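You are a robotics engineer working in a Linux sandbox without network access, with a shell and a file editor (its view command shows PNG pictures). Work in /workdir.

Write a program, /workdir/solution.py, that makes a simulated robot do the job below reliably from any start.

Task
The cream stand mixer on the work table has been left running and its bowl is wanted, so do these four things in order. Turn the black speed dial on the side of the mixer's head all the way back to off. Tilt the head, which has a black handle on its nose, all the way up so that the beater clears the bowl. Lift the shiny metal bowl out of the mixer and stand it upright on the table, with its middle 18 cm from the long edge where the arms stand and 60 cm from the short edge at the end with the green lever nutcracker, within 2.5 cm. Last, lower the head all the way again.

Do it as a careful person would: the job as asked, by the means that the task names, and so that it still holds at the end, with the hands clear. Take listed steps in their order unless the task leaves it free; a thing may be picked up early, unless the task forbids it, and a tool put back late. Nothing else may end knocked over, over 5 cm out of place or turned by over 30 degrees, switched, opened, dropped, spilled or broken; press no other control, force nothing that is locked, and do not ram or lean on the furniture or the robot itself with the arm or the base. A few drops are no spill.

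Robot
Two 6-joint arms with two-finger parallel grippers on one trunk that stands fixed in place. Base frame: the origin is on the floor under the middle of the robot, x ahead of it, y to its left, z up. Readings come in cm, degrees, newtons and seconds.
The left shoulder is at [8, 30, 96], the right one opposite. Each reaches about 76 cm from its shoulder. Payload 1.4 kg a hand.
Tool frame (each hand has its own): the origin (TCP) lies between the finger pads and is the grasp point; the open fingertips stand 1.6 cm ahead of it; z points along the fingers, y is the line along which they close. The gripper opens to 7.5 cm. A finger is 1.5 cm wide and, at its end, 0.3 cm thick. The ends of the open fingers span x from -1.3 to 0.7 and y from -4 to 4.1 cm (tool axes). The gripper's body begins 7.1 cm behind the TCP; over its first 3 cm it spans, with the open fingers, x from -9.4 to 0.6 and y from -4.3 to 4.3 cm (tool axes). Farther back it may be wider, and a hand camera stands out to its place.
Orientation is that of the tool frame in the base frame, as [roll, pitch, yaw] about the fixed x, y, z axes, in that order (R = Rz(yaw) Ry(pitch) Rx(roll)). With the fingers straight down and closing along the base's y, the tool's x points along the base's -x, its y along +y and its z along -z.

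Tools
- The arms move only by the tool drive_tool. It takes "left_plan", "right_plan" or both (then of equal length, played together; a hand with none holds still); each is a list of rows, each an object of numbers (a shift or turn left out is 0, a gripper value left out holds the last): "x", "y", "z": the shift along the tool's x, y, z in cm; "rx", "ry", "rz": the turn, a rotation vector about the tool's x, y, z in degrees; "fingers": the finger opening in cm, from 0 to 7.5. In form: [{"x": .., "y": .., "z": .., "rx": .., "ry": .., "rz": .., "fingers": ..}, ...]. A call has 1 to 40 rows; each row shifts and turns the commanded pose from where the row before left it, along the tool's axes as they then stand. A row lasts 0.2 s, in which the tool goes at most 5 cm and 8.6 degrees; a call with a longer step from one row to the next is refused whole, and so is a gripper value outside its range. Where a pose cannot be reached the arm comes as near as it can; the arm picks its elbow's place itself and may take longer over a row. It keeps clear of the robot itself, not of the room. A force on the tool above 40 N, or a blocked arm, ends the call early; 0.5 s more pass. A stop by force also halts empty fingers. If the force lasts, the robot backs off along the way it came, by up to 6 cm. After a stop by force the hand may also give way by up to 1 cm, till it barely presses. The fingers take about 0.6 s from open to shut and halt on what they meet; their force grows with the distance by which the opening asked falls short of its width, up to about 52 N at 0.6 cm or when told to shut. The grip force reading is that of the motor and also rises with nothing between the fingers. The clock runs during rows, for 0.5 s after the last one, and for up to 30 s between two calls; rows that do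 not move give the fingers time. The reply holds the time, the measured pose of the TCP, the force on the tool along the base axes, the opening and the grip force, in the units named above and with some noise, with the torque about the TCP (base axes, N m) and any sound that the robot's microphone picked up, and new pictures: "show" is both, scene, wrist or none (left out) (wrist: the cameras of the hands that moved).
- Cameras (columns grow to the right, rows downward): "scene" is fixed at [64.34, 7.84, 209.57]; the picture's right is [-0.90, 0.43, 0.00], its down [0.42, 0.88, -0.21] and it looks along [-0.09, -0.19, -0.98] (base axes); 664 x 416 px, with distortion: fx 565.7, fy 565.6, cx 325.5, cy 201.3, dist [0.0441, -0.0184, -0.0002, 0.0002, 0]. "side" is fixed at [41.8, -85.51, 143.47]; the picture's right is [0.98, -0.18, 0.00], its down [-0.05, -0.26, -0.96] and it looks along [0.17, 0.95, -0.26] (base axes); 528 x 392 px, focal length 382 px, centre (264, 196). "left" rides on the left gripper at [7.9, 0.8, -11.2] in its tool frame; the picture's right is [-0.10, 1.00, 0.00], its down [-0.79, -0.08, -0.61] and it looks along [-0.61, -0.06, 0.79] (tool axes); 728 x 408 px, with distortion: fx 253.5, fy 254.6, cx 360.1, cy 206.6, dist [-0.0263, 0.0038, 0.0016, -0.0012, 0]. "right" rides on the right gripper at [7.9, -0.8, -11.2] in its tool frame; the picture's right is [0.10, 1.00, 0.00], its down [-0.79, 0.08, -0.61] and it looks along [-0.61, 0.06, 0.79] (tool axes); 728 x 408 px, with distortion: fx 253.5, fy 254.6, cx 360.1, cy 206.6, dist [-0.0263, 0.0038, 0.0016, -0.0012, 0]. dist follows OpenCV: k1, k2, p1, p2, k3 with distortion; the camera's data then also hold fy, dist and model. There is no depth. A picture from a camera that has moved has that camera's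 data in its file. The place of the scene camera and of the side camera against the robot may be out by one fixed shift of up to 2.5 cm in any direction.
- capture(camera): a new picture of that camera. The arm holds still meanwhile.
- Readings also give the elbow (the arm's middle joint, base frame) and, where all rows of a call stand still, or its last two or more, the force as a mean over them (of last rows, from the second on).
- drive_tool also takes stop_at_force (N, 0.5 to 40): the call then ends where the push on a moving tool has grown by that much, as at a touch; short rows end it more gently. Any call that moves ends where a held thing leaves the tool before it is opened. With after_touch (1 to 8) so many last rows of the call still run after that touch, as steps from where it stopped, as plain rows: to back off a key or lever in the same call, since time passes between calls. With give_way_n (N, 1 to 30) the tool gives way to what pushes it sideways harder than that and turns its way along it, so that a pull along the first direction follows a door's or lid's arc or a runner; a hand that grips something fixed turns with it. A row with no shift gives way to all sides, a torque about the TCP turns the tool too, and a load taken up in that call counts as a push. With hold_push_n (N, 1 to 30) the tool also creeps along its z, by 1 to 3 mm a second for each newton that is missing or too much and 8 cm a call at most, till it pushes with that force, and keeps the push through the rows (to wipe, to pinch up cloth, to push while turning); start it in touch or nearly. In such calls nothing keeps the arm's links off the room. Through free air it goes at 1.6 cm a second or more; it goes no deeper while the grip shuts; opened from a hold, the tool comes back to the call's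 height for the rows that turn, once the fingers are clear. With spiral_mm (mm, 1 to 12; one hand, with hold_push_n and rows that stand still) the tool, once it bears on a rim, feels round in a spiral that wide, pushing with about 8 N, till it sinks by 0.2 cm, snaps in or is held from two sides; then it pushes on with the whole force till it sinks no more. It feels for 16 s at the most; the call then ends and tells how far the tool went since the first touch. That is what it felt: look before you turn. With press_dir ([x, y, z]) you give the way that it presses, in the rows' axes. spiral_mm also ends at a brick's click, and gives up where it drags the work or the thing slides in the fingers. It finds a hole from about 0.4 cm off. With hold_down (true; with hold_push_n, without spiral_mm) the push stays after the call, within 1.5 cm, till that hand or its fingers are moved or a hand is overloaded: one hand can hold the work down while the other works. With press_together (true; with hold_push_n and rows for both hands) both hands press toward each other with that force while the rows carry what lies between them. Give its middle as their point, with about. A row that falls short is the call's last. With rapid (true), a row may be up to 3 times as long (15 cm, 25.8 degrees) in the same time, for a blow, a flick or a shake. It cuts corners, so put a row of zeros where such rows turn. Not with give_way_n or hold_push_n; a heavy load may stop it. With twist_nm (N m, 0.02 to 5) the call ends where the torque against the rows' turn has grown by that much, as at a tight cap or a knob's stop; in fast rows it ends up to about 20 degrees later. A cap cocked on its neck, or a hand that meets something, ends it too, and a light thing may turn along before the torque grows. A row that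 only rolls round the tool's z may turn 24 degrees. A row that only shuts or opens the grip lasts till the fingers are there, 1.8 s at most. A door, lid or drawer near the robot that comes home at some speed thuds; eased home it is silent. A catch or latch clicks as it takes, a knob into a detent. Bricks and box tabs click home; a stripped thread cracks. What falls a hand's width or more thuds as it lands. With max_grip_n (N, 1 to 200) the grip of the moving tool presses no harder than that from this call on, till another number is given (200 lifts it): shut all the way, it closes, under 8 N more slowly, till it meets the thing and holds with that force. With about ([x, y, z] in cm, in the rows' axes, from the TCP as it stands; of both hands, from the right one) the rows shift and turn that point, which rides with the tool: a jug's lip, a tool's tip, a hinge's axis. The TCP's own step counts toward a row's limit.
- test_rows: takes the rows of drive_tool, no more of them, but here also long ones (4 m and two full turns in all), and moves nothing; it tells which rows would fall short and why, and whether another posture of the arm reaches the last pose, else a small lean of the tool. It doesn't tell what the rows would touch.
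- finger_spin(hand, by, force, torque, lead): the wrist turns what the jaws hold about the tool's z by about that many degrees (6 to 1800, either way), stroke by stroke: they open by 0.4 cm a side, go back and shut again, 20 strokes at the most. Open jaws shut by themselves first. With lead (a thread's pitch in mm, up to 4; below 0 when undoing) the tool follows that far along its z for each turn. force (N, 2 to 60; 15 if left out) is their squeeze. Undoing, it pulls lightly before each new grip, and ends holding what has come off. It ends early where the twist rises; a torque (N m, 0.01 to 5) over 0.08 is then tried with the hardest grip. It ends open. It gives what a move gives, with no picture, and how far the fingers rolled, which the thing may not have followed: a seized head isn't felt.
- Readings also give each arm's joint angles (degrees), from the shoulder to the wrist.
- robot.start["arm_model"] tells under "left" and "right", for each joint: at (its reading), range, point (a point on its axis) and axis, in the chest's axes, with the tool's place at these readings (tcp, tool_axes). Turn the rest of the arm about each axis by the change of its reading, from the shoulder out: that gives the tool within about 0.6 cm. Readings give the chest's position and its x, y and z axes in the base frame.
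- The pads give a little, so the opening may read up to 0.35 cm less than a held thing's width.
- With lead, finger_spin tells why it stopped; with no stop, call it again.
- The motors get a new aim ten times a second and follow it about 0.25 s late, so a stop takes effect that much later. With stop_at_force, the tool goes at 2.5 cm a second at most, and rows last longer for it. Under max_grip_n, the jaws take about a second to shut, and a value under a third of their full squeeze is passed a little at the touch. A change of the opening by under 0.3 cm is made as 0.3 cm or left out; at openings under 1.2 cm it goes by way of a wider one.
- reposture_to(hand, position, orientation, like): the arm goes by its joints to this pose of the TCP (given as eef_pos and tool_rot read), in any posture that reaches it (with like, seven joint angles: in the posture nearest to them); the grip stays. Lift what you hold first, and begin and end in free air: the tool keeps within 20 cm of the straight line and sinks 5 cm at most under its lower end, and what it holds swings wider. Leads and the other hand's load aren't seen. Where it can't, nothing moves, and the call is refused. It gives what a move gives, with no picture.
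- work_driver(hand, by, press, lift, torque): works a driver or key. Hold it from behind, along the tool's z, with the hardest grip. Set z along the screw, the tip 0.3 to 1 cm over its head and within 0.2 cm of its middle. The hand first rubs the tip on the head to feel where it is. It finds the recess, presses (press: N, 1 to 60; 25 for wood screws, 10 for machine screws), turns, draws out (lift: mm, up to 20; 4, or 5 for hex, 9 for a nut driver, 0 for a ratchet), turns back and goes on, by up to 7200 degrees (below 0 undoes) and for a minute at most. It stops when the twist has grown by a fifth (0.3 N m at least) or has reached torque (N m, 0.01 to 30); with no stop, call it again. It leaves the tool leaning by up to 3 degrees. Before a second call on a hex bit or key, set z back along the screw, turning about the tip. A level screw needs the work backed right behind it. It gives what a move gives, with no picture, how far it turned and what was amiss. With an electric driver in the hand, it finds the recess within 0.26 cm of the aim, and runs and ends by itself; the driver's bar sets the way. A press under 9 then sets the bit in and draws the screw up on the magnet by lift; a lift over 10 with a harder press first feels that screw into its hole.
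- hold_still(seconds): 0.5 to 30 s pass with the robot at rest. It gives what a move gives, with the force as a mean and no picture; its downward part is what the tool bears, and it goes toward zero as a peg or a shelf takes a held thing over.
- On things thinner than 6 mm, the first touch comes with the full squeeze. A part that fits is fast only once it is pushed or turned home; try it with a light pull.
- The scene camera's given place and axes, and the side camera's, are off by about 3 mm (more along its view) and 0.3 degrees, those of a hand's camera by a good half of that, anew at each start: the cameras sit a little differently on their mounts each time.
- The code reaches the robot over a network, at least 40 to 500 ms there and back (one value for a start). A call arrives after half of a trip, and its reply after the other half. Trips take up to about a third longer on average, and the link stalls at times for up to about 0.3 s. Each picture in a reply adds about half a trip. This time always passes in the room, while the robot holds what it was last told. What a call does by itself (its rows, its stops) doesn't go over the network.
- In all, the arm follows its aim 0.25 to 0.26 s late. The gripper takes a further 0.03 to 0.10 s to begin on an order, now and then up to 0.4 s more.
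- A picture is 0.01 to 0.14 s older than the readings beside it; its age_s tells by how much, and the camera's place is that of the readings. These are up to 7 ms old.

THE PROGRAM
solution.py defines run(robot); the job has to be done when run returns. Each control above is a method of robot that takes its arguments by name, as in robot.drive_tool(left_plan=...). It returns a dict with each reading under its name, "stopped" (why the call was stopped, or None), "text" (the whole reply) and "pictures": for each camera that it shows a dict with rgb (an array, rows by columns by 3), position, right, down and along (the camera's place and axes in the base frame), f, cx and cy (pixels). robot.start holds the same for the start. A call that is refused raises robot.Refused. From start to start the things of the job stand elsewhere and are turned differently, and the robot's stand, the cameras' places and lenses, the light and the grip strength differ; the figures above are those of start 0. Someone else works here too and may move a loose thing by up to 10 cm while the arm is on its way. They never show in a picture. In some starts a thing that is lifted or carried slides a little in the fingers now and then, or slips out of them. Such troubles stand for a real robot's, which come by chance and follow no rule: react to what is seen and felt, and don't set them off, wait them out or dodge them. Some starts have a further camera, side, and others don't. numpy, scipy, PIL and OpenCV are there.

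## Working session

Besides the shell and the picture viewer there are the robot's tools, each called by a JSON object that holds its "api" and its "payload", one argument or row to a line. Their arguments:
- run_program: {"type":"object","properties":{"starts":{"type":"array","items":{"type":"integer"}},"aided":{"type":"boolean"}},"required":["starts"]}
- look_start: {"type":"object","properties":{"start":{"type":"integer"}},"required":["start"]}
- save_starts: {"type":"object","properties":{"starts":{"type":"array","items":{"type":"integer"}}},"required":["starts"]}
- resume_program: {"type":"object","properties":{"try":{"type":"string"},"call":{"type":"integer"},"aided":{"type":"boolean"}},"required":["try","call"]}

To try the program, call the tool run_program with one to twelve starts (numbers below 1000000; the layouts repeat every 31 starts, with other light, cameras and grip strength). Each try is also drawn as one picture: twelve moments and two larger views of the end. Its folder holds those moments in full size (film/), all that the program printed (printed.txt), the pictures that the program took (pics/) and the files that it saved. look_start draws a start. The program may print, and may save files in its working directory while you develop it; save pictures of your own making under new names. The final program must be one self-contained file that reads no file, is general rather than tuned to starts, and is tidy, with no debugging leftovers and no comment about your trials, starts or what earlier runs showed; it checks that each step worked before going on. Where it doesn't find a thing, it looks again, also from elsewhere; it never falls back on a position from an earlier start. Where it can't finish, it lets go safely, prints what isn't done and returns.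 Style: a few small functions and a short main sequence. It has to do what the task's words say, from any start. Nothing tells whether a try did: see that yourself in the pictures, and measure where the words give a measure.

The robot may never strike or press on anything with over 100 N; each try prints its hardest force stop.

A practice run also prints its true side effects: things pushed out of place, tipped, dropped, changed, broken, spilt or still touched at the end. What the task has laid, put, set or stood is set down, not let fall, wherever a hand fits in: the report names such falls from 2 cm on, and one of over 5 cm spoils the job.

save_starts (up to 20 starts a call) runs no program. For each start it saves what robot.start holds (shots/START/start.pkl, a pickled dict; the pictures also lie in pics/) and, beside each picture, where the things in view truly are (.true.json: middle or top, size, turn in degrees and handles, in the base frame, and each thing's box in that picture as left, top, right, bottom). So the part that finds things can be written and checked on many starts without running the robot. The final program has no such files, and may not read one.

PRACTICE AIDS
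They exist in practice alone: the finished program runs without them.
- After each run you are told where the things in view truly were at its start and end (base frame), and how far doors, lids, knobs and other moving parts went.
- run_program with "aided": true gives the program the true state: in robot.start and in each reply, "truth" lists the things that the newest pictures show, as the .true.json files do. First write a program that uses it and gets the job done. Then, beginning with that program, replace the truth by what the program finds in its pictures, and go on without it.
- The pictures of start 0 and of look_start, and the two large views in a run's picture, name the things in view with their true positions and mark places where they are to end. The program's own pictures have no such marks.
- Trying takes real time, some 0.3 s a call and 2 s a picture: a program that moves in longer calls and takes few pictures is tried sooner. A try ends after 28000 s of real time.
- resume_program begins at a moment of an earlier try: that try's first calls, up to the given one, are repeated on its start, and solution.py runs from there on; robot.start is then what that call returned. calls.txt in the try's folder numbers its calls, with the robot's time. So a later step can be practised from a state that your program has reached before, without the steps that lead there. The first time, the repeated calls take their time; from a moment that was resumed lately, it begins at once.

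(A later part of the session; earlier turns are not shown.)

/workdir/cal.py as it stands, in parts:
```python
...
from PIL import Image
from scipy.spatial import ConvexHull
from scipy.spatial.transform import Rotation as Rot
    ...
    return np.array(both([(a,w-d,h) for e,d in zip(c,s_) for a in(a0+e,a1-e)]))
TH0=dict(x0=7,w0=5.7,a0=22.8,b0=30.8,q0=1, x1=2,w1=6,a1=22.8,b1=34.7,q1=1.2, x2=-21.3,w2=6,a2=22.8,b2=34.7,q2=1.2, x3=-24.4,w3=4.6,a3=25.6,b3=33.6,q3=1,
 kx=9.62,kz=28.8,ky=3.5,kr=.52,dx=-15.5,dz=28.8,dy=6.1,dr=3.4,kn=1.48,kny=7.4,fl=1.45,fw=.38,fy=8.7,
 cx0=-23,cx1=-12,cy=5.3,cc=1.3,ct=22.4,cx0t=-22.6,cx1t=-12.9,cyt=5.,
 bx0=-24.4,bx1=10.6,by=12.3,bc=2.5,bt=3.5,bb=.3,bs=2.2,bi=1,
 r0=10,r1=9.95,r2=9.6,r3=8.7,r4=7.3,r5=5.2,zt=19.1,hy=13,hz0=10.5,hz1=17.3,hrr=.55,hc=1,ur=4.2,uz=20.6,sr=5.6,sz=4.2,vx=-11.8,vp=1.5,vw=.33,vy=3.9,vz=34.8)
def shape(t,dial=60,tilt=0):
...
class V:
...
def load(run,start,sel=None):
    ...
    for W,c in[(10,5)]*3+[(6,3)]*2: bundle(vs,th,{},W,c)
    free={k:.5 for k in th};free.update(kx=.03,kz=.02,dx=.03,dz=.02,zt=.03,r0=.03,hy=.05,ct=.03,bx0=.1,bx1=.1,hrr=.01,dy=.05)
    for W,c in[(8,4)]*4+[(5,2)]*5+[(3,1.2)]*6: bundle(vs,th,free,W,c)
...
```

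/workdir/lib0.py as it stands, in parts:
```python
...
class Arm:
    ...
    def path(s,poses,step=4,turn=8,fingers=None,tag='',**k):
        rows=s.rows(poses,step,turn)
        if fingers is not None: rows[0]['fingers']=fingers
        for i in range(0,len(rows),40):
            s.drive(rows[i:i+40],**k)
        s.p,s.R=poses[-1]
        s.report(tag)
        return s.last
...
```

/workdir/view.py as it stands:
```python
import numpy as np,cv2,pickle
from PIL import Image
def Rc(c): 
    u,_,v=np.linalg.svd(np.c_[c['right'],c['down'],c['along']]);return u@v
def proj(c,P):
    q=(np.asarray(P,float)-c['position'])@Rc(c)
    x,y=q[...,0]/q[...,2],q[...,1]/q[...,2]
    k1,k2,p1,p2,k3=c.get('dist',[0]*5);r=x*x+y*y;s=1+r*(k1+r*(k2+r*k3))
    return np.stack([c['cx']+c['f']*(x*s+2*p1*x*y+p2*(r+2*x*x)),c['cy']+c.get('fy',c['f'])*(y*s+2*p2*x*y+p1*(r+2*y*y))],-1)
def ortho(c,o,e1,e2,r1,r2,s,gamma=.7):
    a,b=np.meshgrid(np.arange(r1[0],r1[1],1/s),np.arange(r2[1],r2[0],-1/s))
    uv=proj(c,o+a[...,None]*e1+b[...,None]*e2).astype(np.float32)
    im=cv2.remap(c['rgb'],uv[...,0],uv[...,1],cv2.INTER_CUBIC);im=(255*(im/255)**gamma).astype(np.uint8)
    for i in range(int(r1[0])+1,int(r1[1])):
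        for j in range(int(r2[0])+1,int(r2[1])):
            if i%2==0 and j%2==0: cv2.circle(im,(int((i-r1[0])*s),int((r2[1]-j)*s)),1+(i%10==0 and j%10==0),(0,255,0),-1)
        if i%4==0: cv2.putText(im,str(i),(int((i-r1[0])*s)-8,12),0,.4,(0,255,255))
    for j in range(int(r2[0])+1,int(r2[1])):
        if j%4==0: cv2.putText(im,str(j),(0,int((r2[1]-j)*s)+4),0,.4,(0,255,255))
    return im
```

View /workdir/tmp/m.png

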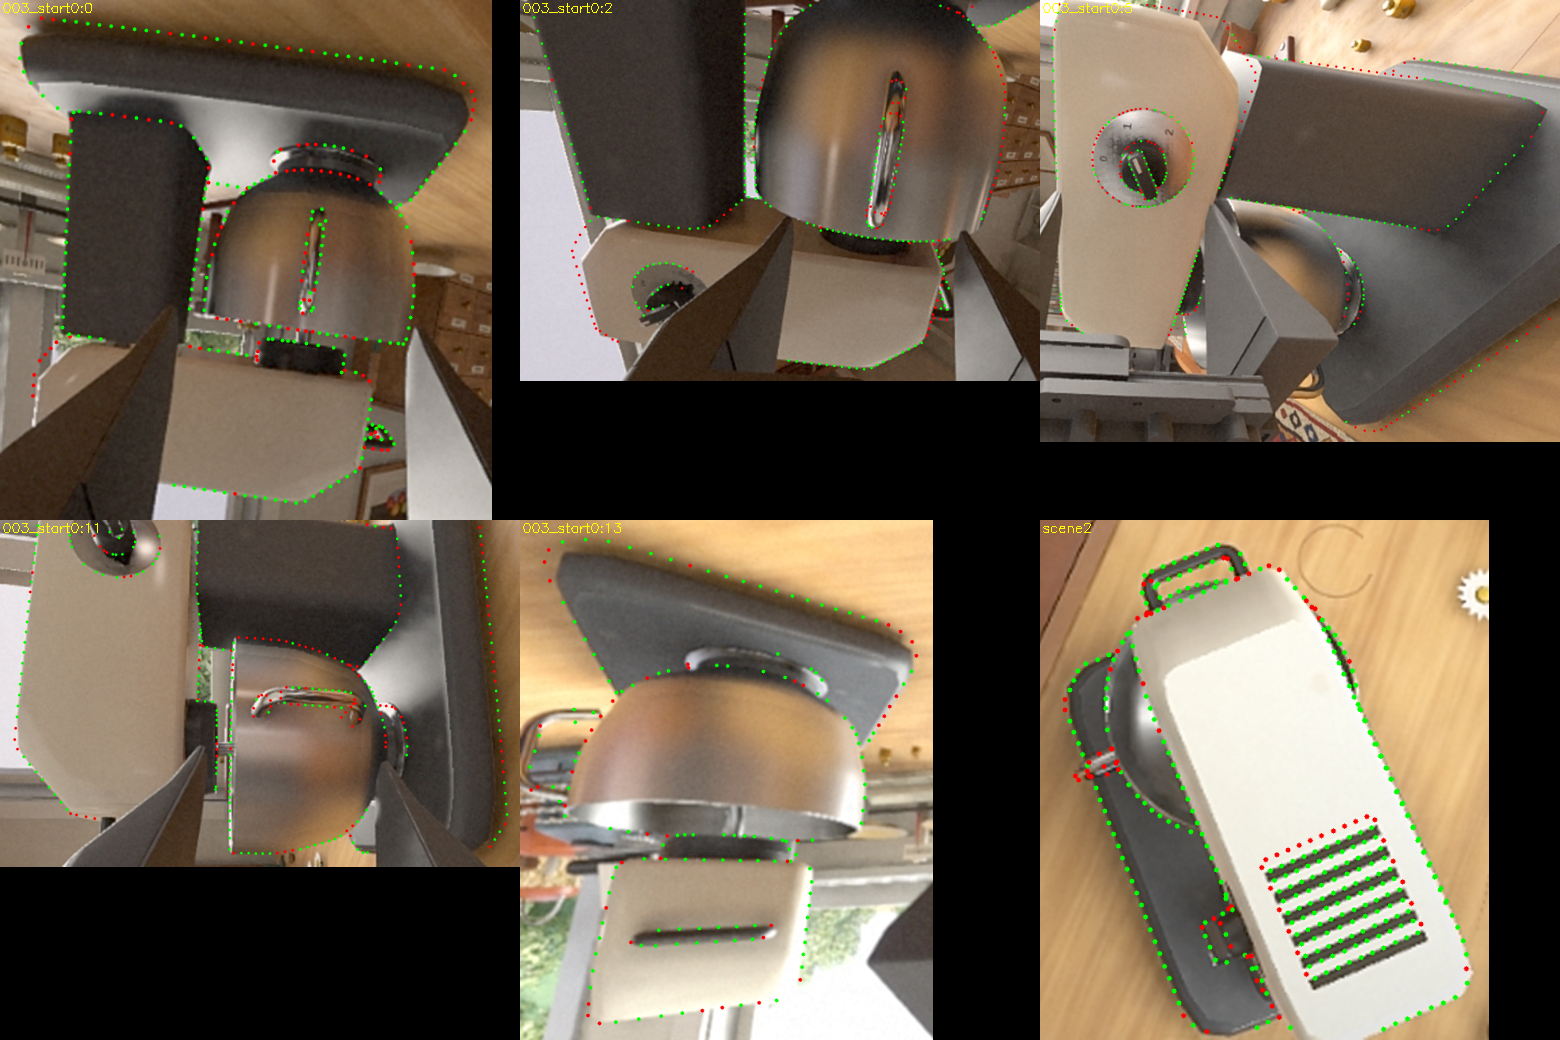

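```bash
cd /workdir; cat > t2.py <<'E'
from cal import *
from view import ortho
th,xs=pickle.load(open('cal.pkl','rb'))
vs=load('003_start0',0,[0,1,2,3,4,5,6,7,8,9,10,11,12,13,14,16,17])
for v,x in zip(vs,xs): v.x=x
def cc(v):
    R=v.R0@Rot.from_rotvec(v.x[3:]).as_matrix();return dict(v.c,position=v.p0+v.x[:3],right=R[:,0],down=R[:,1],along=R[:,2])
X,Y,Z=np.eye(3)
ims=[ortho(cc(vs[i]),y*Y,X,Z,(-29,11),(19,38),20) for i,y in ((4,5.5),(5,5.5),(8,5.5),(2,5.5))]
for s,k in((8,27),(12,31)):
    d=pickle.load(open(f'shots/{s}/start.pkl','rb'));T={t['name']:t for t in json.load(open(f'shots/{s}/pics/000_scene.true.json'))['things']}
    o=np.r_[np.array(T['stand mixer head']['pivot'][:2])+[-14.4,14.4],80];v=V(d['pictures']['scene'],o,135);v.x=xs[k]
    ims.append(ortho(cc(v),34.6*Z,X,Y,(-29,11),(-9,10),20))
Image.fromarray(np.vstack([np.hstack(ims[i:i+2]) for i in(0,2,4)])).save('tmp/m.png')
E
python3 t2.py
```

```text
(no output)
```

View /workdir/tmp/m.png

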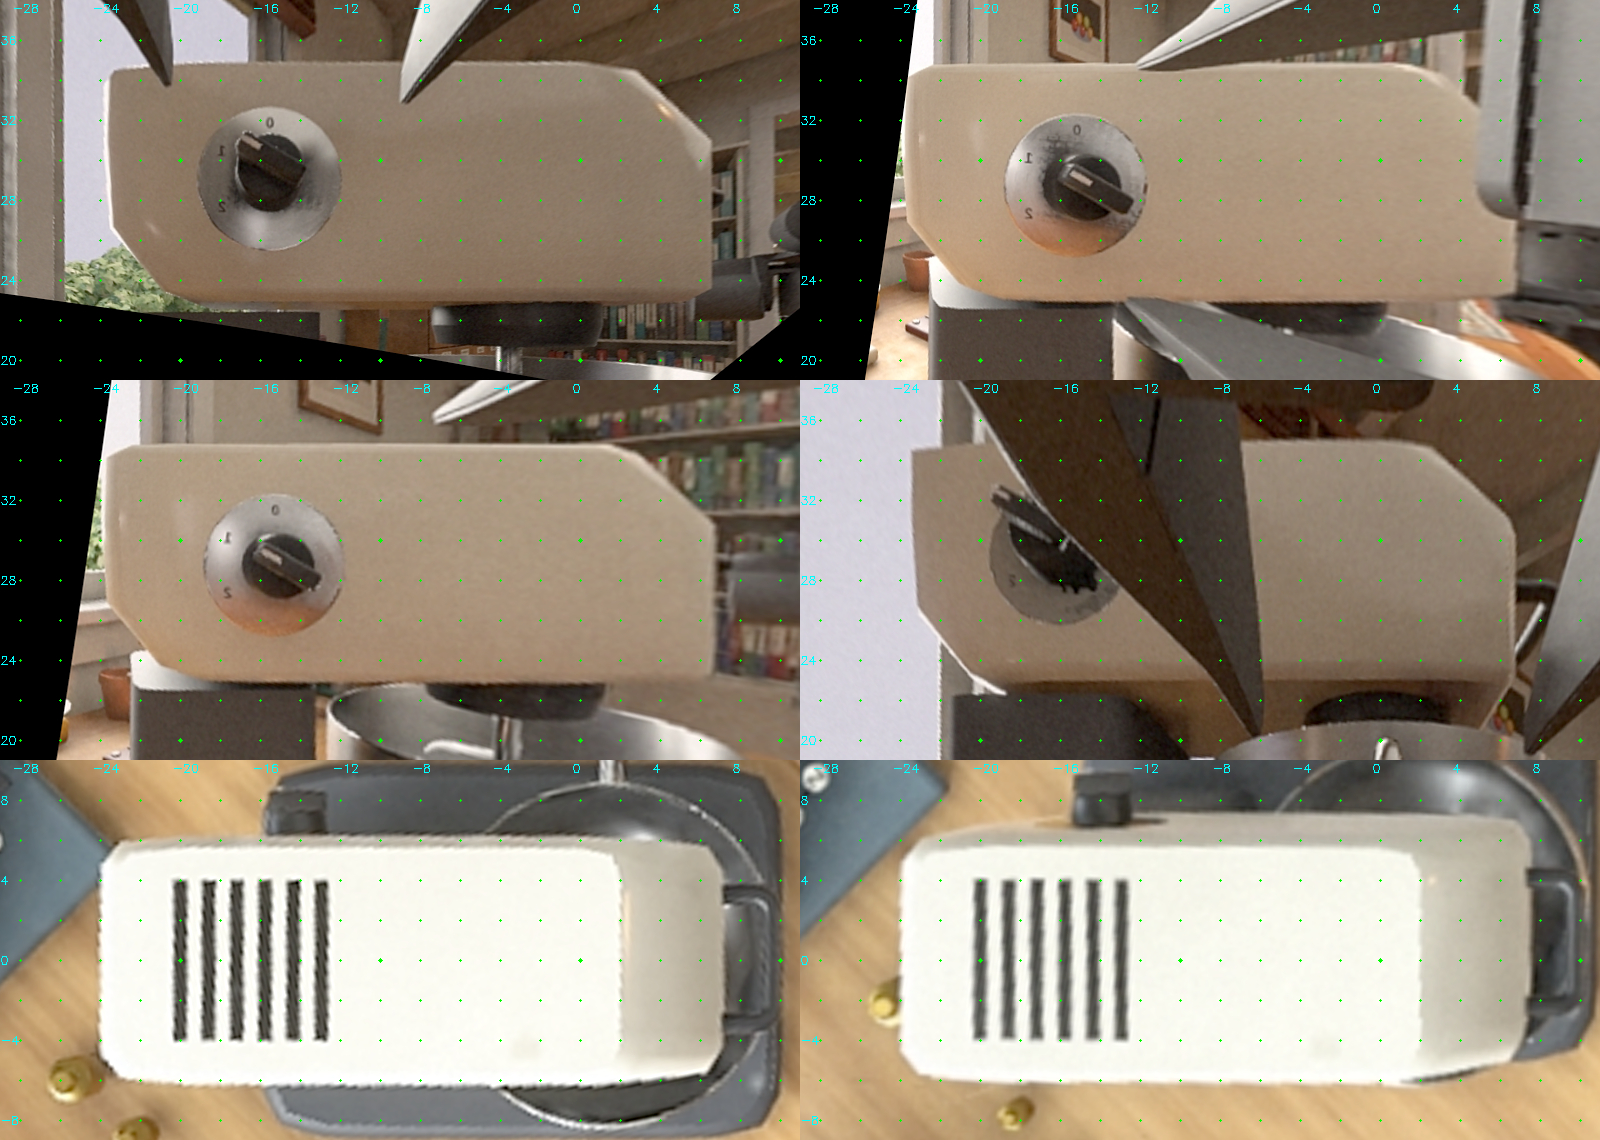

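```bash
cd /workdir; python3 - <<'E'
s=open('cal.py').read()
s=s.replace("x0=7,w0=5.7,a0=22.8,b0=30.8,q0=1, x1=2,w1=6,a1=22.8,b1=34.7,q1=1.2, x2=-21.3,w2=6,a2=22.8,b2=34.7,q2=1.2, x3=-24.4,w3=4.6,a3=25.6,b3=33.6,q3=1,",
"x0=6.8,w0=5.4,a0=23.3,b0=31,q0=.9, x1=2.2,w1=6.1,a1=22.8,b1=34.8,q1=1., x2=-19.8,w2=6.1,a2=22.8,b2=34.8,q2=1., x3=-23.9,w3=4.7,a3=26.6,b3=34.2,q3=.7,x4=-22.5,w4=6,a4=25,b4=34.8,q4=1,x5=5.8,w5=6.,a5=22.8,b5=32,q5=1,")
s=s.replace("'0123'","'012345'").replace("vx=-11.8,vp=1.5,vw=.33,vy=3.9","vx=-13,vp=1.4,vw=.32,vy=4").replace("bb=.3","bb=.9").replace("cx0=-23,cx1=-12,cy=5.3,cc=1.3,ct=22.4,cx0t=-22.6,cx1t=-12.9,cyt=5.","cx0=-23,cx1=-12.4,cy=5.6,cc=1.6,ct=22.4,cx0t=-22.2,cx1t=-12.9,cyt=5.3").replace("hrr=.01,","hrr=.01,bb=.05,")
open('cal.py','w').write(s)
E
time python3 cal.py
```

```text
{'x0': 6.92, 'w0': 4.94, 'a0': 23.41, 'b0': 30.93, 'q0': 0.72, 'x1': 1.95, 'w1': 6.29, 'a1': 22.94, 'b1': 34.84, 'q1': 0.97, 'x2': -19.8, 'w2': 6.28, 'a2': 22.81, 'b2': 34.99, 'q2': 1.19, 'x3': -24.0, 'w3': 4.69, 'a3': 27.09, 'b3': 34.49, 'q3': 0.27, 'x4': -22.92, 'w4': 5.99, 'a4': 25.7, 'b4': 34.76, 'q4': 0.93, 'x5': 6.15, 'w5': 5.9, 'a5': 22.94, 'b5': 31.53, 'q5': 1.07, 'kx': 9.62, 'kz': 28.8, 'ky': 3.38, 'kr': 0.52, 'dx': -15.52, 'dz': 28.79, 'dy': 6.18, 'dr': 3.43, 'kn': 1.48, 'kny': 7.59, 'fl': 1.41, 'fw': 0.4, 'fy': 8.84, 'cx0': -22.89, 'cx1': -12.4, 'cy': 5.62, 'cc': 1.78, 'ct': 22.43, 'cx0t': -22.26, 'cx1t': -12.8, 'cyt': 5.45, 'bx0': -24.37, 'bx1': 10.38, 'by': 12.51, 'bc': 2.72, 'bt': 3.43, 'bb': 0.89, 'bs': 2.05, 'bi': 0.96, 'r0': 9.99, 'r1': 10.11, 'r2': 9.62, 'r3': 8.82, 'r4': 7.31, 'r5': 5.26, 'zt': 19.1, 'hy': 13.0, 'hz0': 10.59, 'hz1': 17.27, 'hrr': 0.54, 'hc': 1.42, 'ur': 4.27, 'uz': 20.6, 'sr': 5.23, 'sz': 4.22, 'vx': -12.87, 'vp': 1.41, 'vw': 0.31, 'vy':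 3.98, 'vz': 34.86}
003_start0:0 [-0.01  0.53 -0.09] [ 0.08  1.14 -2.96] 293 0.63
003_start0:1 [-0.21  0.6   0.1 ] [-0.04  1.06 -2.98] 301 0.68
003_start0:2 [-0.08  0.5   0.18] [-0.42  0.99 -2.84] 290 0.73
003_start0:3 [-0.04  0.33  0.14] [-0.03  0.95 -2.87] 271 0.75
003_start0:4 [0.01 0.33 0.08] [-0.85  0.7  -2.77] 294 0.66
003_start0:5 [0.33 0.72 0.44] [ 1.2   0.43 -2.7 ] 337 0.64
003_start0:6 [ 0.83  0.17 -0.6 ] [ 0.12  0.14 -0.18] 372 0.76
003_start0:7 [ 0.14  0.31 -0.82] [-0.15 -0.07 -0.01] 289 0.67
003_start0:8 [0.48 0.44 0.71] [ 0.96  1.25 -2.45] 365 0.75
003_start0:9 [0.68 0.68 0.8 ] [ 1.23  1.19 -2.12] 209 0.7
003_start0:10 [0.26 0.73 0.19] [ 0.14 -0.2  -1.57] 181 0.56
003_start0:11 [0.62 0.9  0.03] [ 0.48 -0.65 -2.49] 292 0.63
003_start0:12 [0.37 0.51 0.82] [ 0.87  0.96 -2.28] 305 0.63
003_start0:13 [-0.07  0.57 -0.18] [ 1.    1.19 -0.62] 184 0.7
003_start0:14 [ 0.13  0.27 -0.31] [ 1.02  0.85 -0.82] 137 0.78
003_start0:16 [ 0.43  0.19 -0.57] [ 1.82  1.27 -0.66] 185 0.67
003_start0:17 [ 0.24  0.   -0.88] [ 1.67  0.77 -0.66] 189 0.64
004_start2:0 [0.72 1.08 0.54] [-0.81  3.69  0.54] 208 0.62
004_start2:7 [1.16 1.16 0.87] [-1.97 -0.09 -0.61] 269 0.72
scene1 [ 0.15 -0.08 -1.61] [-0.05  0.17  0.04] 356 0.86
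real	1m12.117s
user	1m50.095s
sys	0m2.684s
```

View /workdir/tmp/m.png

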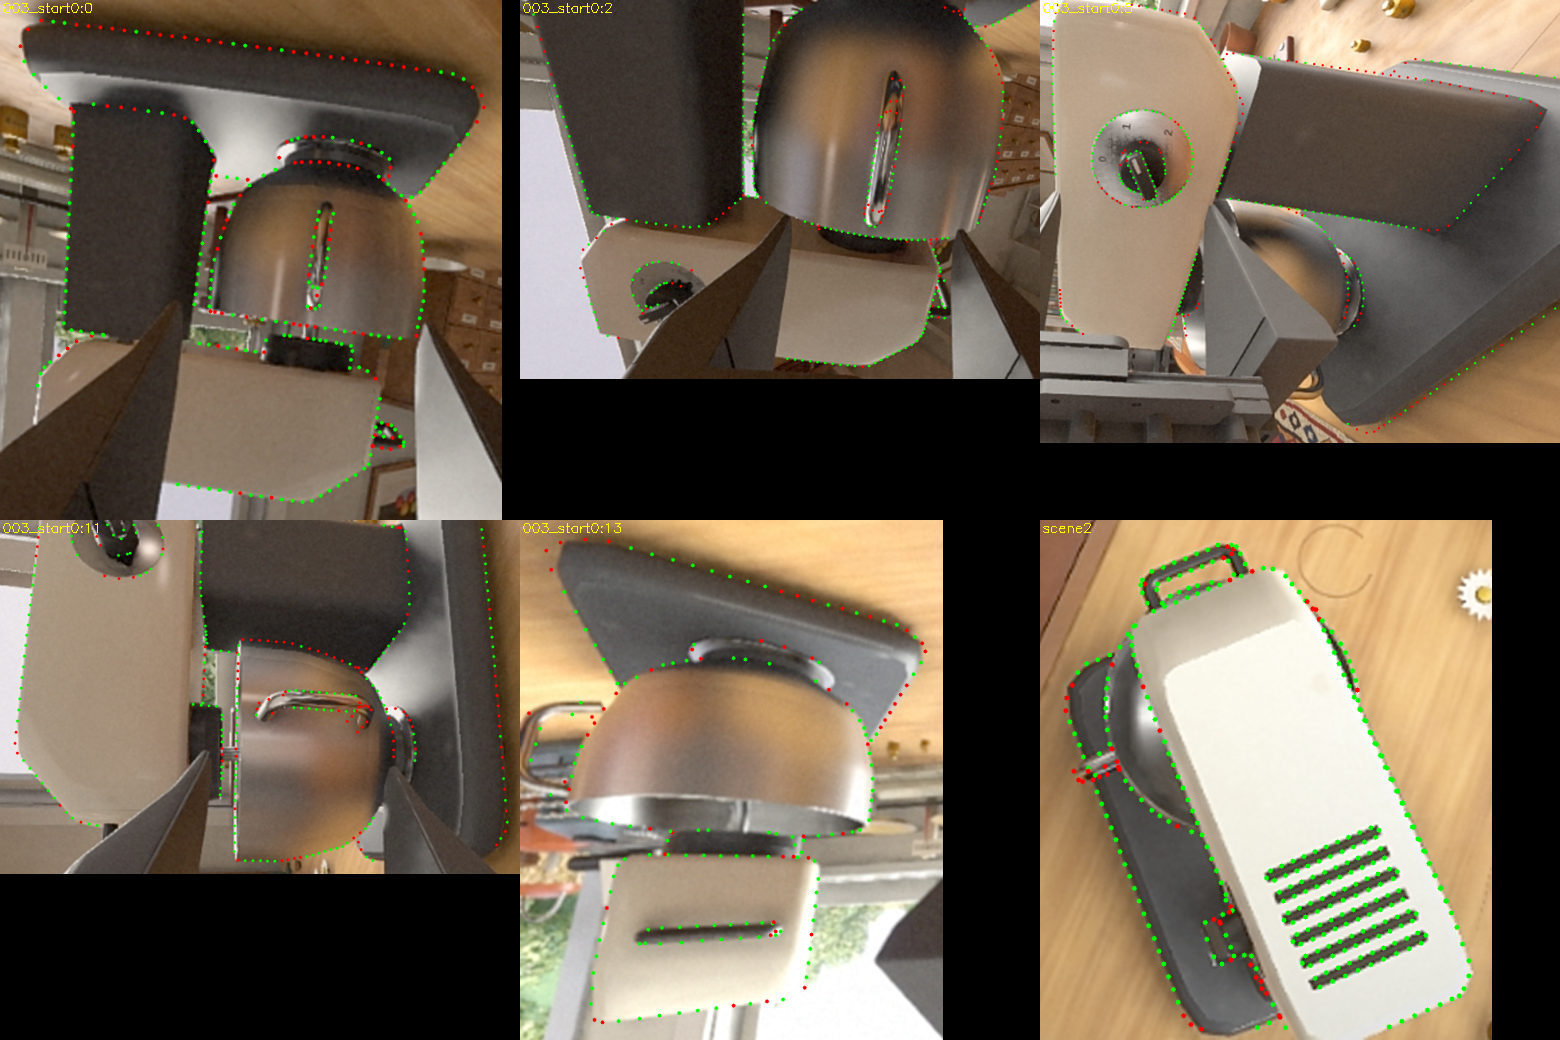

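```bash
cd /workdir; mkdir -p src; cat > src/a_vision.py <<'E'
"""Switch a stand mixer off, tilt its head up, stand its bowl on the table and lower the head.

The arms' readings are some degrees off and their joints are soft, so each grip is aimed
by matching the mixer's outline in the hand's own camera. Lengths are in cm, angles in
degrees, and poses are 4 x 4 matrices.
"""
import cv2
import numpy as np
from numpy.linalg import inv, norm
from scipy.spatial import ConvexHull
from scipy.spatial.transform import Rotation

X, Y, Z = np.eye(3)
RANDOM = np.random.default_rng(0)

# The mixer's frame: origin on the table under the bowl, x to the nose, y to the dial's side.
HINGE = np.array([-20.4, 0, 23.2])
DIAL = np.array([-15.5, 0, 28.8])
TILT_UP = 50
SEAT_HEIGHT = 4.05
TABLE_HEIGHT = 80


class Failure(Exception):
    """A step could not be done."""


# ---------------------------------------------------------------- poses

def shift(vector):
    pose = np.eye(4)
    pose[:3, 3] = vector
    return pose


def turn(vector, about=(0, 0, 0)):
    """The turn by a rotation vector about a point."""
    pose = np.eye(4)
    pose[:3, :3] = Rotation.from_rotvec(vector, degrees=True).as_matrix()
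    return shift(about) @ pose @ inv(shift(about))


def tool(position, yaw, dip, roll=0):
    """A hand that points along yaw, dip below the level; at roll 0 its camera is underneath."""
    return shift(position) @ turn(yaw * Z) @ turn((90 + dip) * Y) @ turn(roll * Z)


def rotation_of(pose):
    return Rotation.from_matrix(pose[:3, :3]).as_rotvec(degrees=True)


def apply(pose, points):
    return np.asarray(points) @ pose[:3, :3].T + pose[:3, 3]


def placed(pose, solids):
    return [apply(pose, solid) for solid in solids]


# ---------------------------------------------------------------- shapes: lists of convex solids

def slab(x0, x1, half_width, radius, z):
    """A level rectangle with rounded corners."""
    corner = [(radius * (1 - np.cos(a)), radius * (1 - np.sin(a))) for a in np.radians([0, 30, 60, 90])]
    return np.array([(x, side * (half_width - dy), z)
                     for dx, dy in corner for x in (x0 + dx, x1 - dx) for side in (1, -1)])


def box(xs, ys, zs):
    return np.array([(x, y, z) for x in xs for y in ys for z in zs], float)


def lathe(*profile):
    """A solid that is round about z, from pairs of radius and height."""
    return np.array([(r * np.cos(a), r * np.sin(a), z)
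                     for r, z in profile for a in np.radians(range(0, 360, 9))])


def wire(radius, *points):
    ball = np.array([radius * v / norm(v) for v in box(*[(-1, 0, 1)] * 3) if v.any()])
    return [np.vstack([a + ball, b + ball]) for a, b in zip(points, points[1:])]


def tilted(tilt):
    return turn(-tilt * Y, HINGE)


def dialled(angle):
    """The dial's frame: z points out of the head, y lies along the fin."""
    return shift(DIAL) @ turn(-90 * X) @ turn(-angle * Z)


STAND = [np.vstack([slab(-22.9, -12.4, 5.6, 1.8, 3.45), slab(-22.25, -12.8, 5.45, 1.8, 22.4)]),
         np.vstack([box((-24.4, 10.4), (-9.8, 9.8), (0.9, 2.05)), box((-21.7, 7.7), (-12.5, 12.5), (0.9, 2.05)),
                    box((-23.4, 9.4), (-8.8, 8.8), [3.45]), box((-20.7, 6.7), (-11.5, 11.5), [3.45])])]
SHELL = np.vstack([slab(23.4, 30.9, 4.95, 0.7, 6.9), slab(22.95, 31.55, 5.9, 1.05, 6.15),
                   slab(22.9, 34.85, 6.25, 1, 1.95), slab(22.85, 34.95, 6.25, 1.15, -19.8),
                   slab(25.7, 34.75, 6, 0.95, -22.9), slab(27.1, 34.5, 4.7, 0.3, -24)])[:, ::-1]
VENTS = [box((x - 0.31, x + 0.31), (-4, 4), (34.85, 34.9)) for x in np.linspace(-19.92, -12.87, 6)]
HEAD = [SHELL, *VENTS, lathe((4.27, 20.6), (4.27, 24)),
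        *wire(0.52, (6, 3.4, 28.8), (9.6, 3.35, 28.8), (9.6, -3.35, 28.8), (6, -3.4, 28.8)),
        *placed(dialled(0), [lathe((3.43, 6.15), (3.43, 6.25)), lathe((1.48, 6.2), (1.48, 7.6))])]
FIN = [box((-0.4, 0.4), (-1.41, 1.41), (7.6, 8.85))]
BOWL = [lathe((5.25, 1.45), (7.3, 2.95), (8.8, 4.95), (9.6, 7.95), (10, 10.95), (10, 15.05)),
        *wire(0.55, (0, 9.5, 13.25), (0, 11.9, 13.25), (0, 13, 12.1), (0, 13, 7.7), (0, 11.9, 6.55), (0, 8.5, 6.55))]


def gripper(opening):
    finger = np.vstack([box((1, -1.5), (-0.25, 0.6), [1.9]), box((0.4, -6), (-0.4, 3.5), [-6.4]), [(0.7, 2, -3)]])
    finger = finger + opening / 2 * Y
    return [finger, finger * (1, -1, 1), box((0.6, -9.4), (-5, 5), (-6.2, -12))]


# ---------------------------------------------------------------- seeing

class View:
    """A picture without distortion, with its edges sorted by direction."""
    DIRECTIONS = 12

    def __init__(self, picture, screens=()):
        self.screens = list(screens)
        self.pose = shift(picture["position"])
        self.pose[:3, :3] = Rotation.from_matrix(np.c_[picture["right"], picture["down"], picture["along"]]).as_matrix()
        self.lens = np.array([[picture["f"], 0, picture["cx"]],
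                              [0, picture.get("fy", picture["f"]), picture["cy"]], [0, 0, 1]])
        self.size = picture["rgb"].shape[1::-1]
        maps = cv2.initUndistortRectifyMap(self.lens, np.array(picture.get("dist", [0] * 5), float), None,
                                           self.lens, self.size, cv2.CV_32F)
        self.image = cv2.remap(np.sqrt(picture["rgb"].astype(np.float32) + 4), *maps, cv2.INTER_CUBIC,
                               borderMode=cv2.BORDER_REPLICATE)
        smooth = cv2.GaussianBlur(self.image, (0, 0), 0.9)
        across, down = cv2.Sobel(smooth, -1, 1, 0) / 8, cv2.Sobel(smooth, -1, 0, 1) / 8
        power = (across ** 2 + down ** 2).sum(2) + 1e-6
        peak = cv2.dilate(power, np.ones((5, 5)))
        ridge = power / peak * np.sqrt(peak) / (np.sqrt(peak) + 0.25) * peak / (peak + 0.01)
        self.edges = [np.float32(ridge * (((across * np.cos(a) + down * np.sin(a)) ** 2).sum(2) / power) ** 6)
                      for a in np.arange(self.DIRECTIONS) * np.pi / self.DIRECTIONS]

    def pixels(self, points):
        local = apply(inv(self.pose), points) @ self.lens.T
        return np.float32(local[..., :2] / np.maximum(local[..., 2:], 0.1))

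    def outline(self, solids, screens=()):
        """Points along the solids' visible outlines, and the direction of the edge at each."""
        eye, ends = self.pose[:3, 3], []
        for solid in solids:
            faces = np.sort(ConvexHull(np.vstack([solid, eye])).simplices)
            ends.extend(solid[faces[faces[:, 2] == len(solid), :2]])
        a, b = np.swapaxes(ends, 0, 1)
        lengths = norm(np.cross(a - eye, b - eye), axis=1) / norm(a - eye, axis=1) / norm(b - eye, axis=1)
        run = np.r_[0, np.cumsum(lengths) * self.lens[0, 0]]
        part, index = np.modf(np.interp(np.arange(0.5, run[-1], max(1, run[-1] / 700)), run, range(len(run))))
        a, b = a[index.astype(int)], b[index.astype(int)]
        points = a + part[:, None] * (b - a)
        pixels = self.pixels(points)
        seen = ((pixels > 3) & (pixels < np.array(self.size) - 4)).all(1)
        for solid in [*solids, *screens, *self.screens]:
            planes = ConvexHull(solid - eye).equations
            slope = (points - eye) @ planes[:, :3].T + 1e-9
            cuts = -(planes[:, 3] + 0.03) / slope
            leaves = np.minimum(np.where(slope > 0, cuts, 1).min(1), 1 - 0.5 / norm(points - eye, axis=1))
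            seen &= np.where(slope < 0, cuts, 0).max(1) > leaves
        along = self.pixels(points + 0.1 * (b - a)) - pixels
        direction = np.round(np.arctan2(along[:, 0], -along[:, 1]) / np.pi * self.DIRECTIONS) % self.DIRECTIONS
        return points[seen], direction[seen].astype(int)

    def match(self, solids, pose, freedoms, screens=()):
        """The pose near the given one where the outline lies on edges best, and how well (0 to 1).

        Each freedom is a motion of the size by which the given pose may be wrong.
        """
        twists = np.array([logm(motion).real for motion in freedoms])
        best, spread = np.zeros((1, len(twists))), np.eye(len(twists))
        for blur, counts in ((5, (5000, 1500, 1500)), (2.5, (800,) * 4), (1.2, (400,) * 6), (0.5, (200,) * 8)):
            motion = expm(np.tensordot(best[0], twists, 1))
            points, direction = self.outline(placed(motion @ pose, solids), screens)
            if len(points) < 15:
                return pose, 0
            slopes = np.array([(self.pixels(points + 0.01 * apply(twist, points)) - self.pixels(points)) / 0.01
                               for twist in twists]).reshape(len(twists), -1)
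            local = inv(np.eye(len(twists)) * 4 + slopes @ slopes.T / len(points) / (0.6 * blur) ** 2)
            points = apply(inv(motion), points)
            maps = [cv2.GaussianBlur(edge, (0, 0), blur) - cv2.blur(edge, (31, 31)) for edge in self.edges]
            for count in counts:
                tries = best[RANDOM.integers(len(best), size=count)]
                tries = np.vstack([best, tries + RANDOM.multivariate_normal(0 * best[0], spread, count)])
                motions = expm(np.tensordot(tries, twists, 1))
                pixels = self.pixels(points @ motions[:, :3, :3].swapaxes(1, 2) + motions[:, None, :3, 3])
                fit = sum(cv2.remap(maps[d], np.ascontiguousarray(pixels[:, direction == d]), None, cv2.INTER_LINEAR).sum(1)
                          for d in set(direction)) * np.hypot(1, blur) / len(points)
                order = np.argsort(0.002 * (tries ** 2).sum(1) - fit)[:count // 25]
                best, spread = tries[order], local
        return expm(np.tensordot(best.mean(0), twists, 1)) @ pose, fit[order[0]]


def loose(about, length, angle, axes=(X, Y, Z)):
    """Freedoms to shift every way, and to turn about the axes through a point."""
    return [shift(length * axis) for axis in (X, Y, Z)] + [turn(angle * axis, about) for axis in axes]
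E
sed -i 's/^from scipy.spatial import ConvexHull/from scipy.linalg import expm, logm\nfrom scipy.spatial import ConvexHull/' src/a_vision.py
cat > t3.py <<'E'
import sys,time,pickle,json;sys.path.insert(0,'src')
from a_vision import *
np.set_printoptions(precision=2,suppress=True,linewidth=170)
def true_mixer(s):
    T={t['name']:t for t in json.load(open(f'shots/{s%31}/pics/000_scene.true.json'))['things']}
    return shift(np.r_[np.array(T['stand mixer head']['pivot'][:2])+[-14.4,14.4],80])@turn(135*Z)
def rd(r,h):
    p=shift(r[h+'_eef_pos']);p[:3,:3]=Rotation.from_euler('xyz',r[h+'_tool_rot'],degrees=True).as_matrix();return p
if __name__=='__main__':
  S=STAND+HEAD+placed(shift(SEAT_HEIGHT*Z),BOWL)
  for run,s,sel in(('003_start0',0,[0,2,3,4,5,8,9,10,11,12,13,16]),('004_start2',2,[0,1,2,4,7,8,9,22,23,24])):
    L=pickle.load(open(f'runs/{run}/log.pkl','rb'));M=true_mixer(s)
    for k in sel:
        tag,cam,r,last=L[k]
        if cam not in('left','right'): continue
        T=rd(last,cam);t=time.time();v=View(r['pictures'][cam],placed(T,gripper(last[cam+'_gripper_width'])));out=[]
        for i in range(4):
            G=shift(RANDOM.normal(0,1.3,3))@M
            F,sc=v.match(S,G,loose(v.pose[:3,3],1.5,3));E=M@inv(F)
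            out.append(np.r_[apply(E,T[:3,3])-T[:3,3],rotation_of(E),sc])
        print(run,k,np.median(out,0),np.ptp(out,0),round((time.time()-t)/4,2))
E
OMP_NUM_THREADS=1 python3 t3.py
```

```text
003_start0 0 [-0.58 -0.46 -0.24 -2.22 -1.96  0.98  0.21] [0.02 0.08 0.08 0.13 0.08 0.14 0.01] 1.41
003_start0 2 [-0.47 -0.31  0.24 -1.76 -2.46 -0.32  0.3 ] [0.03 0.06 0.01 0.04 0.06 0.11 0.01] 1.15
003_start0 3 [-0.59 -0.15 -0.02 -1.77 -2.14 -1.03  0.29] [0.2  0.03 0.05 0.11 0.05 0.4  0.  ] 1.55
003_start0 4 [-0.51 -0.22  0.21 -1.16 -2.45 -1.31  0.27] [0.04 0.05 0.06 0.15 0.3  0.11 0.  ] 1.45
003_start0 5 [-0.46 -0.22  0.39 -0.86 -2.68 -1.33  0.26] [0.06 0.06 0.13 0.62 0.38 0.39 0.01] 1.77
003_start0 8 [-0.37  0.03  0.49 -1.63 -2.35 -0.85  0.31] [0.02 0.04 0.05 0.08 0.11 0.02 0.01] 2.14
003_start0 9 [-0.66 -0.54  0.49 -1.8  -1.91 -0.2   0.23] [0.1  0.66 0.14 0.06 0.52 1.84 0.01] 1.28
003_start0 10 [-1.06 -0.14  0.51 -1.92 -0.36 -1.17  0.25] [0.15 0.39 0.03 0.19 0.08 0.98 0.01] 1.31
003_start0 11 [-0.97 -0.21  0.88 -2.26 -0.71 -0.18  0.22] [0.01 0.03 0.25 0.22 0.51 0.04 0.01] 1.74
003_start0 12 [-0.56 -0.13  0.72 -2.46 -0.99 -0.15  0.25] [0.15 0.25 0.07 0.15 0.06 0.39 0.01] 2.24
003_start0 13 [-2.04  1.71 -1.21 -1.39  0.52  1.9   0.22] [3.2  4.39 2.08 2.43 0.91 0.92 0.06] 1.68
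003_start0 16 [-0.44  0.16 -0.99  0.23  2.19  1.91  0.25] [0.21 0.27 0.07 0.21 0.15 0.75 0.  ] 1.2
004_start2 0 [-2.36  0.04  1.21  1.41 -2.01 -1.22  0.36] [0.03 0.05 0.07 0.07 0.65 0.42 0.02] 0.75
004_start2 1 [-1.97  0.03  0.95  1.78 -1.47 -1.49  0.37] [0.04 0.04 0.02 0.28 0.41 0.73 0.02] 0.74
004_start2 2 [-1.88  0.03  0.9   1.82 -1.59 -1.59  0.36] [0.02 0.02 0.03 0.06 0.45 0.32 0.01] 0.69
004_start2 4 [-2.   -0.19  1.24  1.   -0.89 -0.76  0.35] [0.04 0.02 0.1  0.48 0.93 0.12 0.02] 0.66
004_start2 7 [-2.01 -0.17  1.26  1.05 -1.56 -0.77  0.35] [0.03 0.02 0.04 0.08 0.17 0.12 0.01] 0.82
004_start2 8 [-2.96 -1.05  1.19  3.56 -3.59  1.8   0.33] [8.59 0.27 2.22 1.36 6.25 6.07 0.24] 0.51
004_start2 9 [-2.88 -0.82  1.36  3.44 -2.67  2.43  0.27] [0.08 0.14 0.04 0.25 0.46 0.95 0.02] 0.59
004_start2 22 [-1.29 -0.75  0.71  0.3  -2.63 -1.31  0.28] [0.03 0.06 0.15 0.17 0.23 0.1  0.01] 1.08
004_start2 23 [-1.15 -0.57  1.2   0.7  -2.49 -1.63  0.27] [0.04 0.03 0.06 0.09 0.11 0.09 0.02] 1.53
004_start2 24 [-1.2  -0.41  1.27  1.14 -2.48 -1.71  0.26] [0.02 0.   0.01 0.08 0.04 0.03 0.  ] 1.51
```

```bash
cd /workdir; cat > src/b_arm.py <<'E'


# ---------------------------------------------------------------- moving

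class Arm:
    """One arm: its commanded pose, and its latest readings."""

    def __init__(self, robot, hand):
        self.robot, self.hand, self.reply = robot, hand, robot.start
        self.command = self.pose

    def reading(self, name):
        return self.reply[f"{self.hand}_{name}"]

    @property
    def pose(self):
        pose = shift(self.reading("eef_pos"))
        pose[:3, :3] = Rotation.from_euler("xyz", self.reading("tool_rot"), degrees=True).as_matrix()
        return pose

    @property
    def opening(self):
        return self.reading("gripper_width")

    def drive(self, rows, **options):
        self.reply = self.robot.drive_tool(**{f"{self.hand}_plan": rows}, **options)

    def move(self, *poses, pace=1.0, **options):
        """Lead the commanded pose through the poses in straight lines."""
        rows = []
        for goal in poses:
            way, swing = goal[:3, 3] - self.command[:3, 3], rotation_of(inv(self.command) @ goal)
            count = int(max(norm(way) / 3.5, norm(swing) / 8) / pace) + 1
            for _ in range(count):
                step = way @ self.command[:3, :3] / count
                rows.append(dict(zip(("x", "y", "z", "rx", "ry", "rz"), np.r_[step, swing / count].tolist())))
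                self.command = self.command @ shift(step) @ turn(swing / count)
        for first in range(0, len(rows), 40):
            self.drive(rows[first:first + 40], **options)
            if self.reply["stopped"]:
                self.command = self.pose
                return

    def settle(self, goal, tolerance=0.2):
        """Lead the command past the goal until the soft joints have really got there."""
        for _ in range(4):
            miss = inv(self.pose) @ goal
            if norm(miss[:3, 3]) < tolerance and norm(rotation_of(miss)) < 1.5:
                return
            self.move(self.command @ shift(0.85 * miss[:3, 3]) @ turn(0.85 * rotation_of(miss)), pace=0.3)

    def grip(self, opening, force=200):
        self.drive([{"fingers": opening}, {}], max_grip_n=force)

    def view(self):
        picture = self.robot.capture(camera=self.hand)["pictures"][self.hand]
        return View(picture, placed(self.pose, gripper(self.opening)))
E
cat > src/dbg.py <<'E'


# ---- debug
import pickle,time
np.set_printoptions(precision=2,suppress=True,linewidth=200)
LOG=[]
def _tr(r):
    o=[]
    for t in r.get('truth',[]):
        n=t['name']
        if n.endswith('dial'): o.append(f"dial {t['now']}")
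        if n.endswith('r head'): o.append(f"head {t['now']}")
        if n=='mixer bowl': o.append(f"bowl {t['centre']} yaw {t['yaw']} tilt {t['tilt']} foot {t['foot_top_z'][0]}")
        if n=='stand mixer': o.append(f"mixer {t['centre']} {t['yaw']} {t['tilt']}")
    return '; '.join(o)
class Spy:
    def __init__(s,robot):
        s._r=robot;s.start=robot.start;s.Refused=robot.Refused;s.last=robot.start;s.n=0
        for c in robot.start.get('pictures',{}): s._log(c,robot.start)
    def _log(s,c,r):
        with open('log.pk','ab') as f: pickle.dump((s.n,c,dict(pictures={c:r['pictures'][c]},truth=r.get('truth',[])),{k:v for k,v in s.last.items() if k not in('pictures',)}),f)
    def capture(s,camera):
        r=s._r.capture(camera=camera);s.n+=1;s._log(camera,r)
        print(f'  [{s.n}] pic',camera,_tr(r));return r
    def __getattr__(s,k):
        def f(**a):
            r=getattr(s._r,k)(**a);s.n+=1
            if 'right_eef_pos' in r: s.last=r
            return r
        return f
_drive=Arm.drive
def _d(s,rows,**k):
    _drive(s,rows,**k);r=s.reply;p=s.pose
    print(f'  [{s.robot.n}]',s.hand[0],r['t'],'at',p[:3,3],'err',p[:3,3]-s.command[:3,3],rotation_of(p@inv(s.command)).round(1),'F',s.reading('force'),s.reading('wrist_torque'),'w',s.opening,'q',[round(x) for i,x in enumerate(s.reading('joint angles')) if i!=2],r['stopped'] or '',*[l for l in r['text'].split('\n') if not l.startswith(('left_','right_','chest','t:'))])
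Arm.drive=_d
_match=View.match
def _m(s,solids,pose,*a,**k):
    F,sc=_match(s,solids,pose,*a,**k);print('    match',len(solids),'->',F[:3,3],'d',F[:3,3]-pose[:3,3],rotation_of(F@inv(pose)).round(1),'fit',round(float(sc),3));return F,sc
View.match=_m
_run=run
def run(robot): _run(Spy(robot))
E
cat > body.py <<'E'
def mixer_solids(tilt=0,bowl=True):
    return STAND+placed(tilted(tilt),HEAD)+(placed(shift(SEAT_HEIGHT*Z),BOWL) if bowl else [])
def run(robot):
    T={t['name']:t for t in robot.start['truth']}
    M=shift(np.r_[np.array(T['stand mixer head']['pivot'][:2])+[-14.4,14.4],80])@turn(135*Z)
    A=Arm(robot,'right')
    def look(M,k=1,tilt=0):
        v=A.view();return v.match(mixer_solids(tilt),M,loose(v.pose[:3,3],1.5*k,3*k))[0],v
    def dial(v,M):
        F,sc=v.match(FIN,M@dialled(60),[M@turn(60*Y,DIAL)@inv(M)]);print('DIAL',60-rotation_of(inv(M@dialled(60))@F)[2],sc)
    A.move(tool([38,-36,97],0,60),M@tool(DIAL+20*Y,-90,0,-30));M,v=look(M);dial(v,M)
    A.grip(5.5)
    g=tool(DIAL+12*Y+.3*Z,-90,0,-30);g=tool(DIAL+8.1*Y,-90,0,-30)@shift(.3*X)
    A.move(M@g@shift(-4*Z),pace=.6);M,v=look(M,.4)
    A.settle(M@g@shift(-3.5*Z));A.move(A.command@shift(3.5*Z),pace=.3);M,v=look(M,.3);print('TCP',(inv(M)@A.pose)[:3,3])
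    A.settle(M@g);A.grip(0,20);M,v=look(M,.3);print('TCP',(inv(M)@A.pose)[:3,3])
    for r in (15,30,45,60,66,72):
        A.move(M@turn(r*Y,DIAL)@g,pace=.6);robot.capture(camera='scene')
    A.grip(5.5);A.move(M@tool(DIAL+18*Y,-90,0,-90));M,v=look(M,.6);dial(v,M)
    h=tool([9.5,3.2,28.8],-90,-15,-90)
    A.move(M@tool([2,20,28.8],-100,0,-90));M,v=look(M,.6)
    A.move(M@h@shift(-8*Z));M,v=look(M,.4)
    A.settle(M@h@shift(-5*Z));A.move(A.command@shift(5*Z),pace=.3);M,v=look(M,.3);print('TCP',(inv(M)@A.pose)[:3,3])
    A.settle(M@h);A.grip(0,20);M,v=look(M,.3);print('TCP',(inv(M)@A.pose)[:3,3])
    prev=0
    for x in (4,8,12,18,24,36,46,50,55):
        A.move(*[M@tilted(v)@h for v in np.linspace(prev,x,4)[1:]]);prev=x;robot.capture(camera='side')
    A.view();A.grip(2.5);robot.capture(camera='side')
E
cat src/a_vision.py src/b_arm.py body.py src/dbg.py > solution.py
```

```text
(no output)
```

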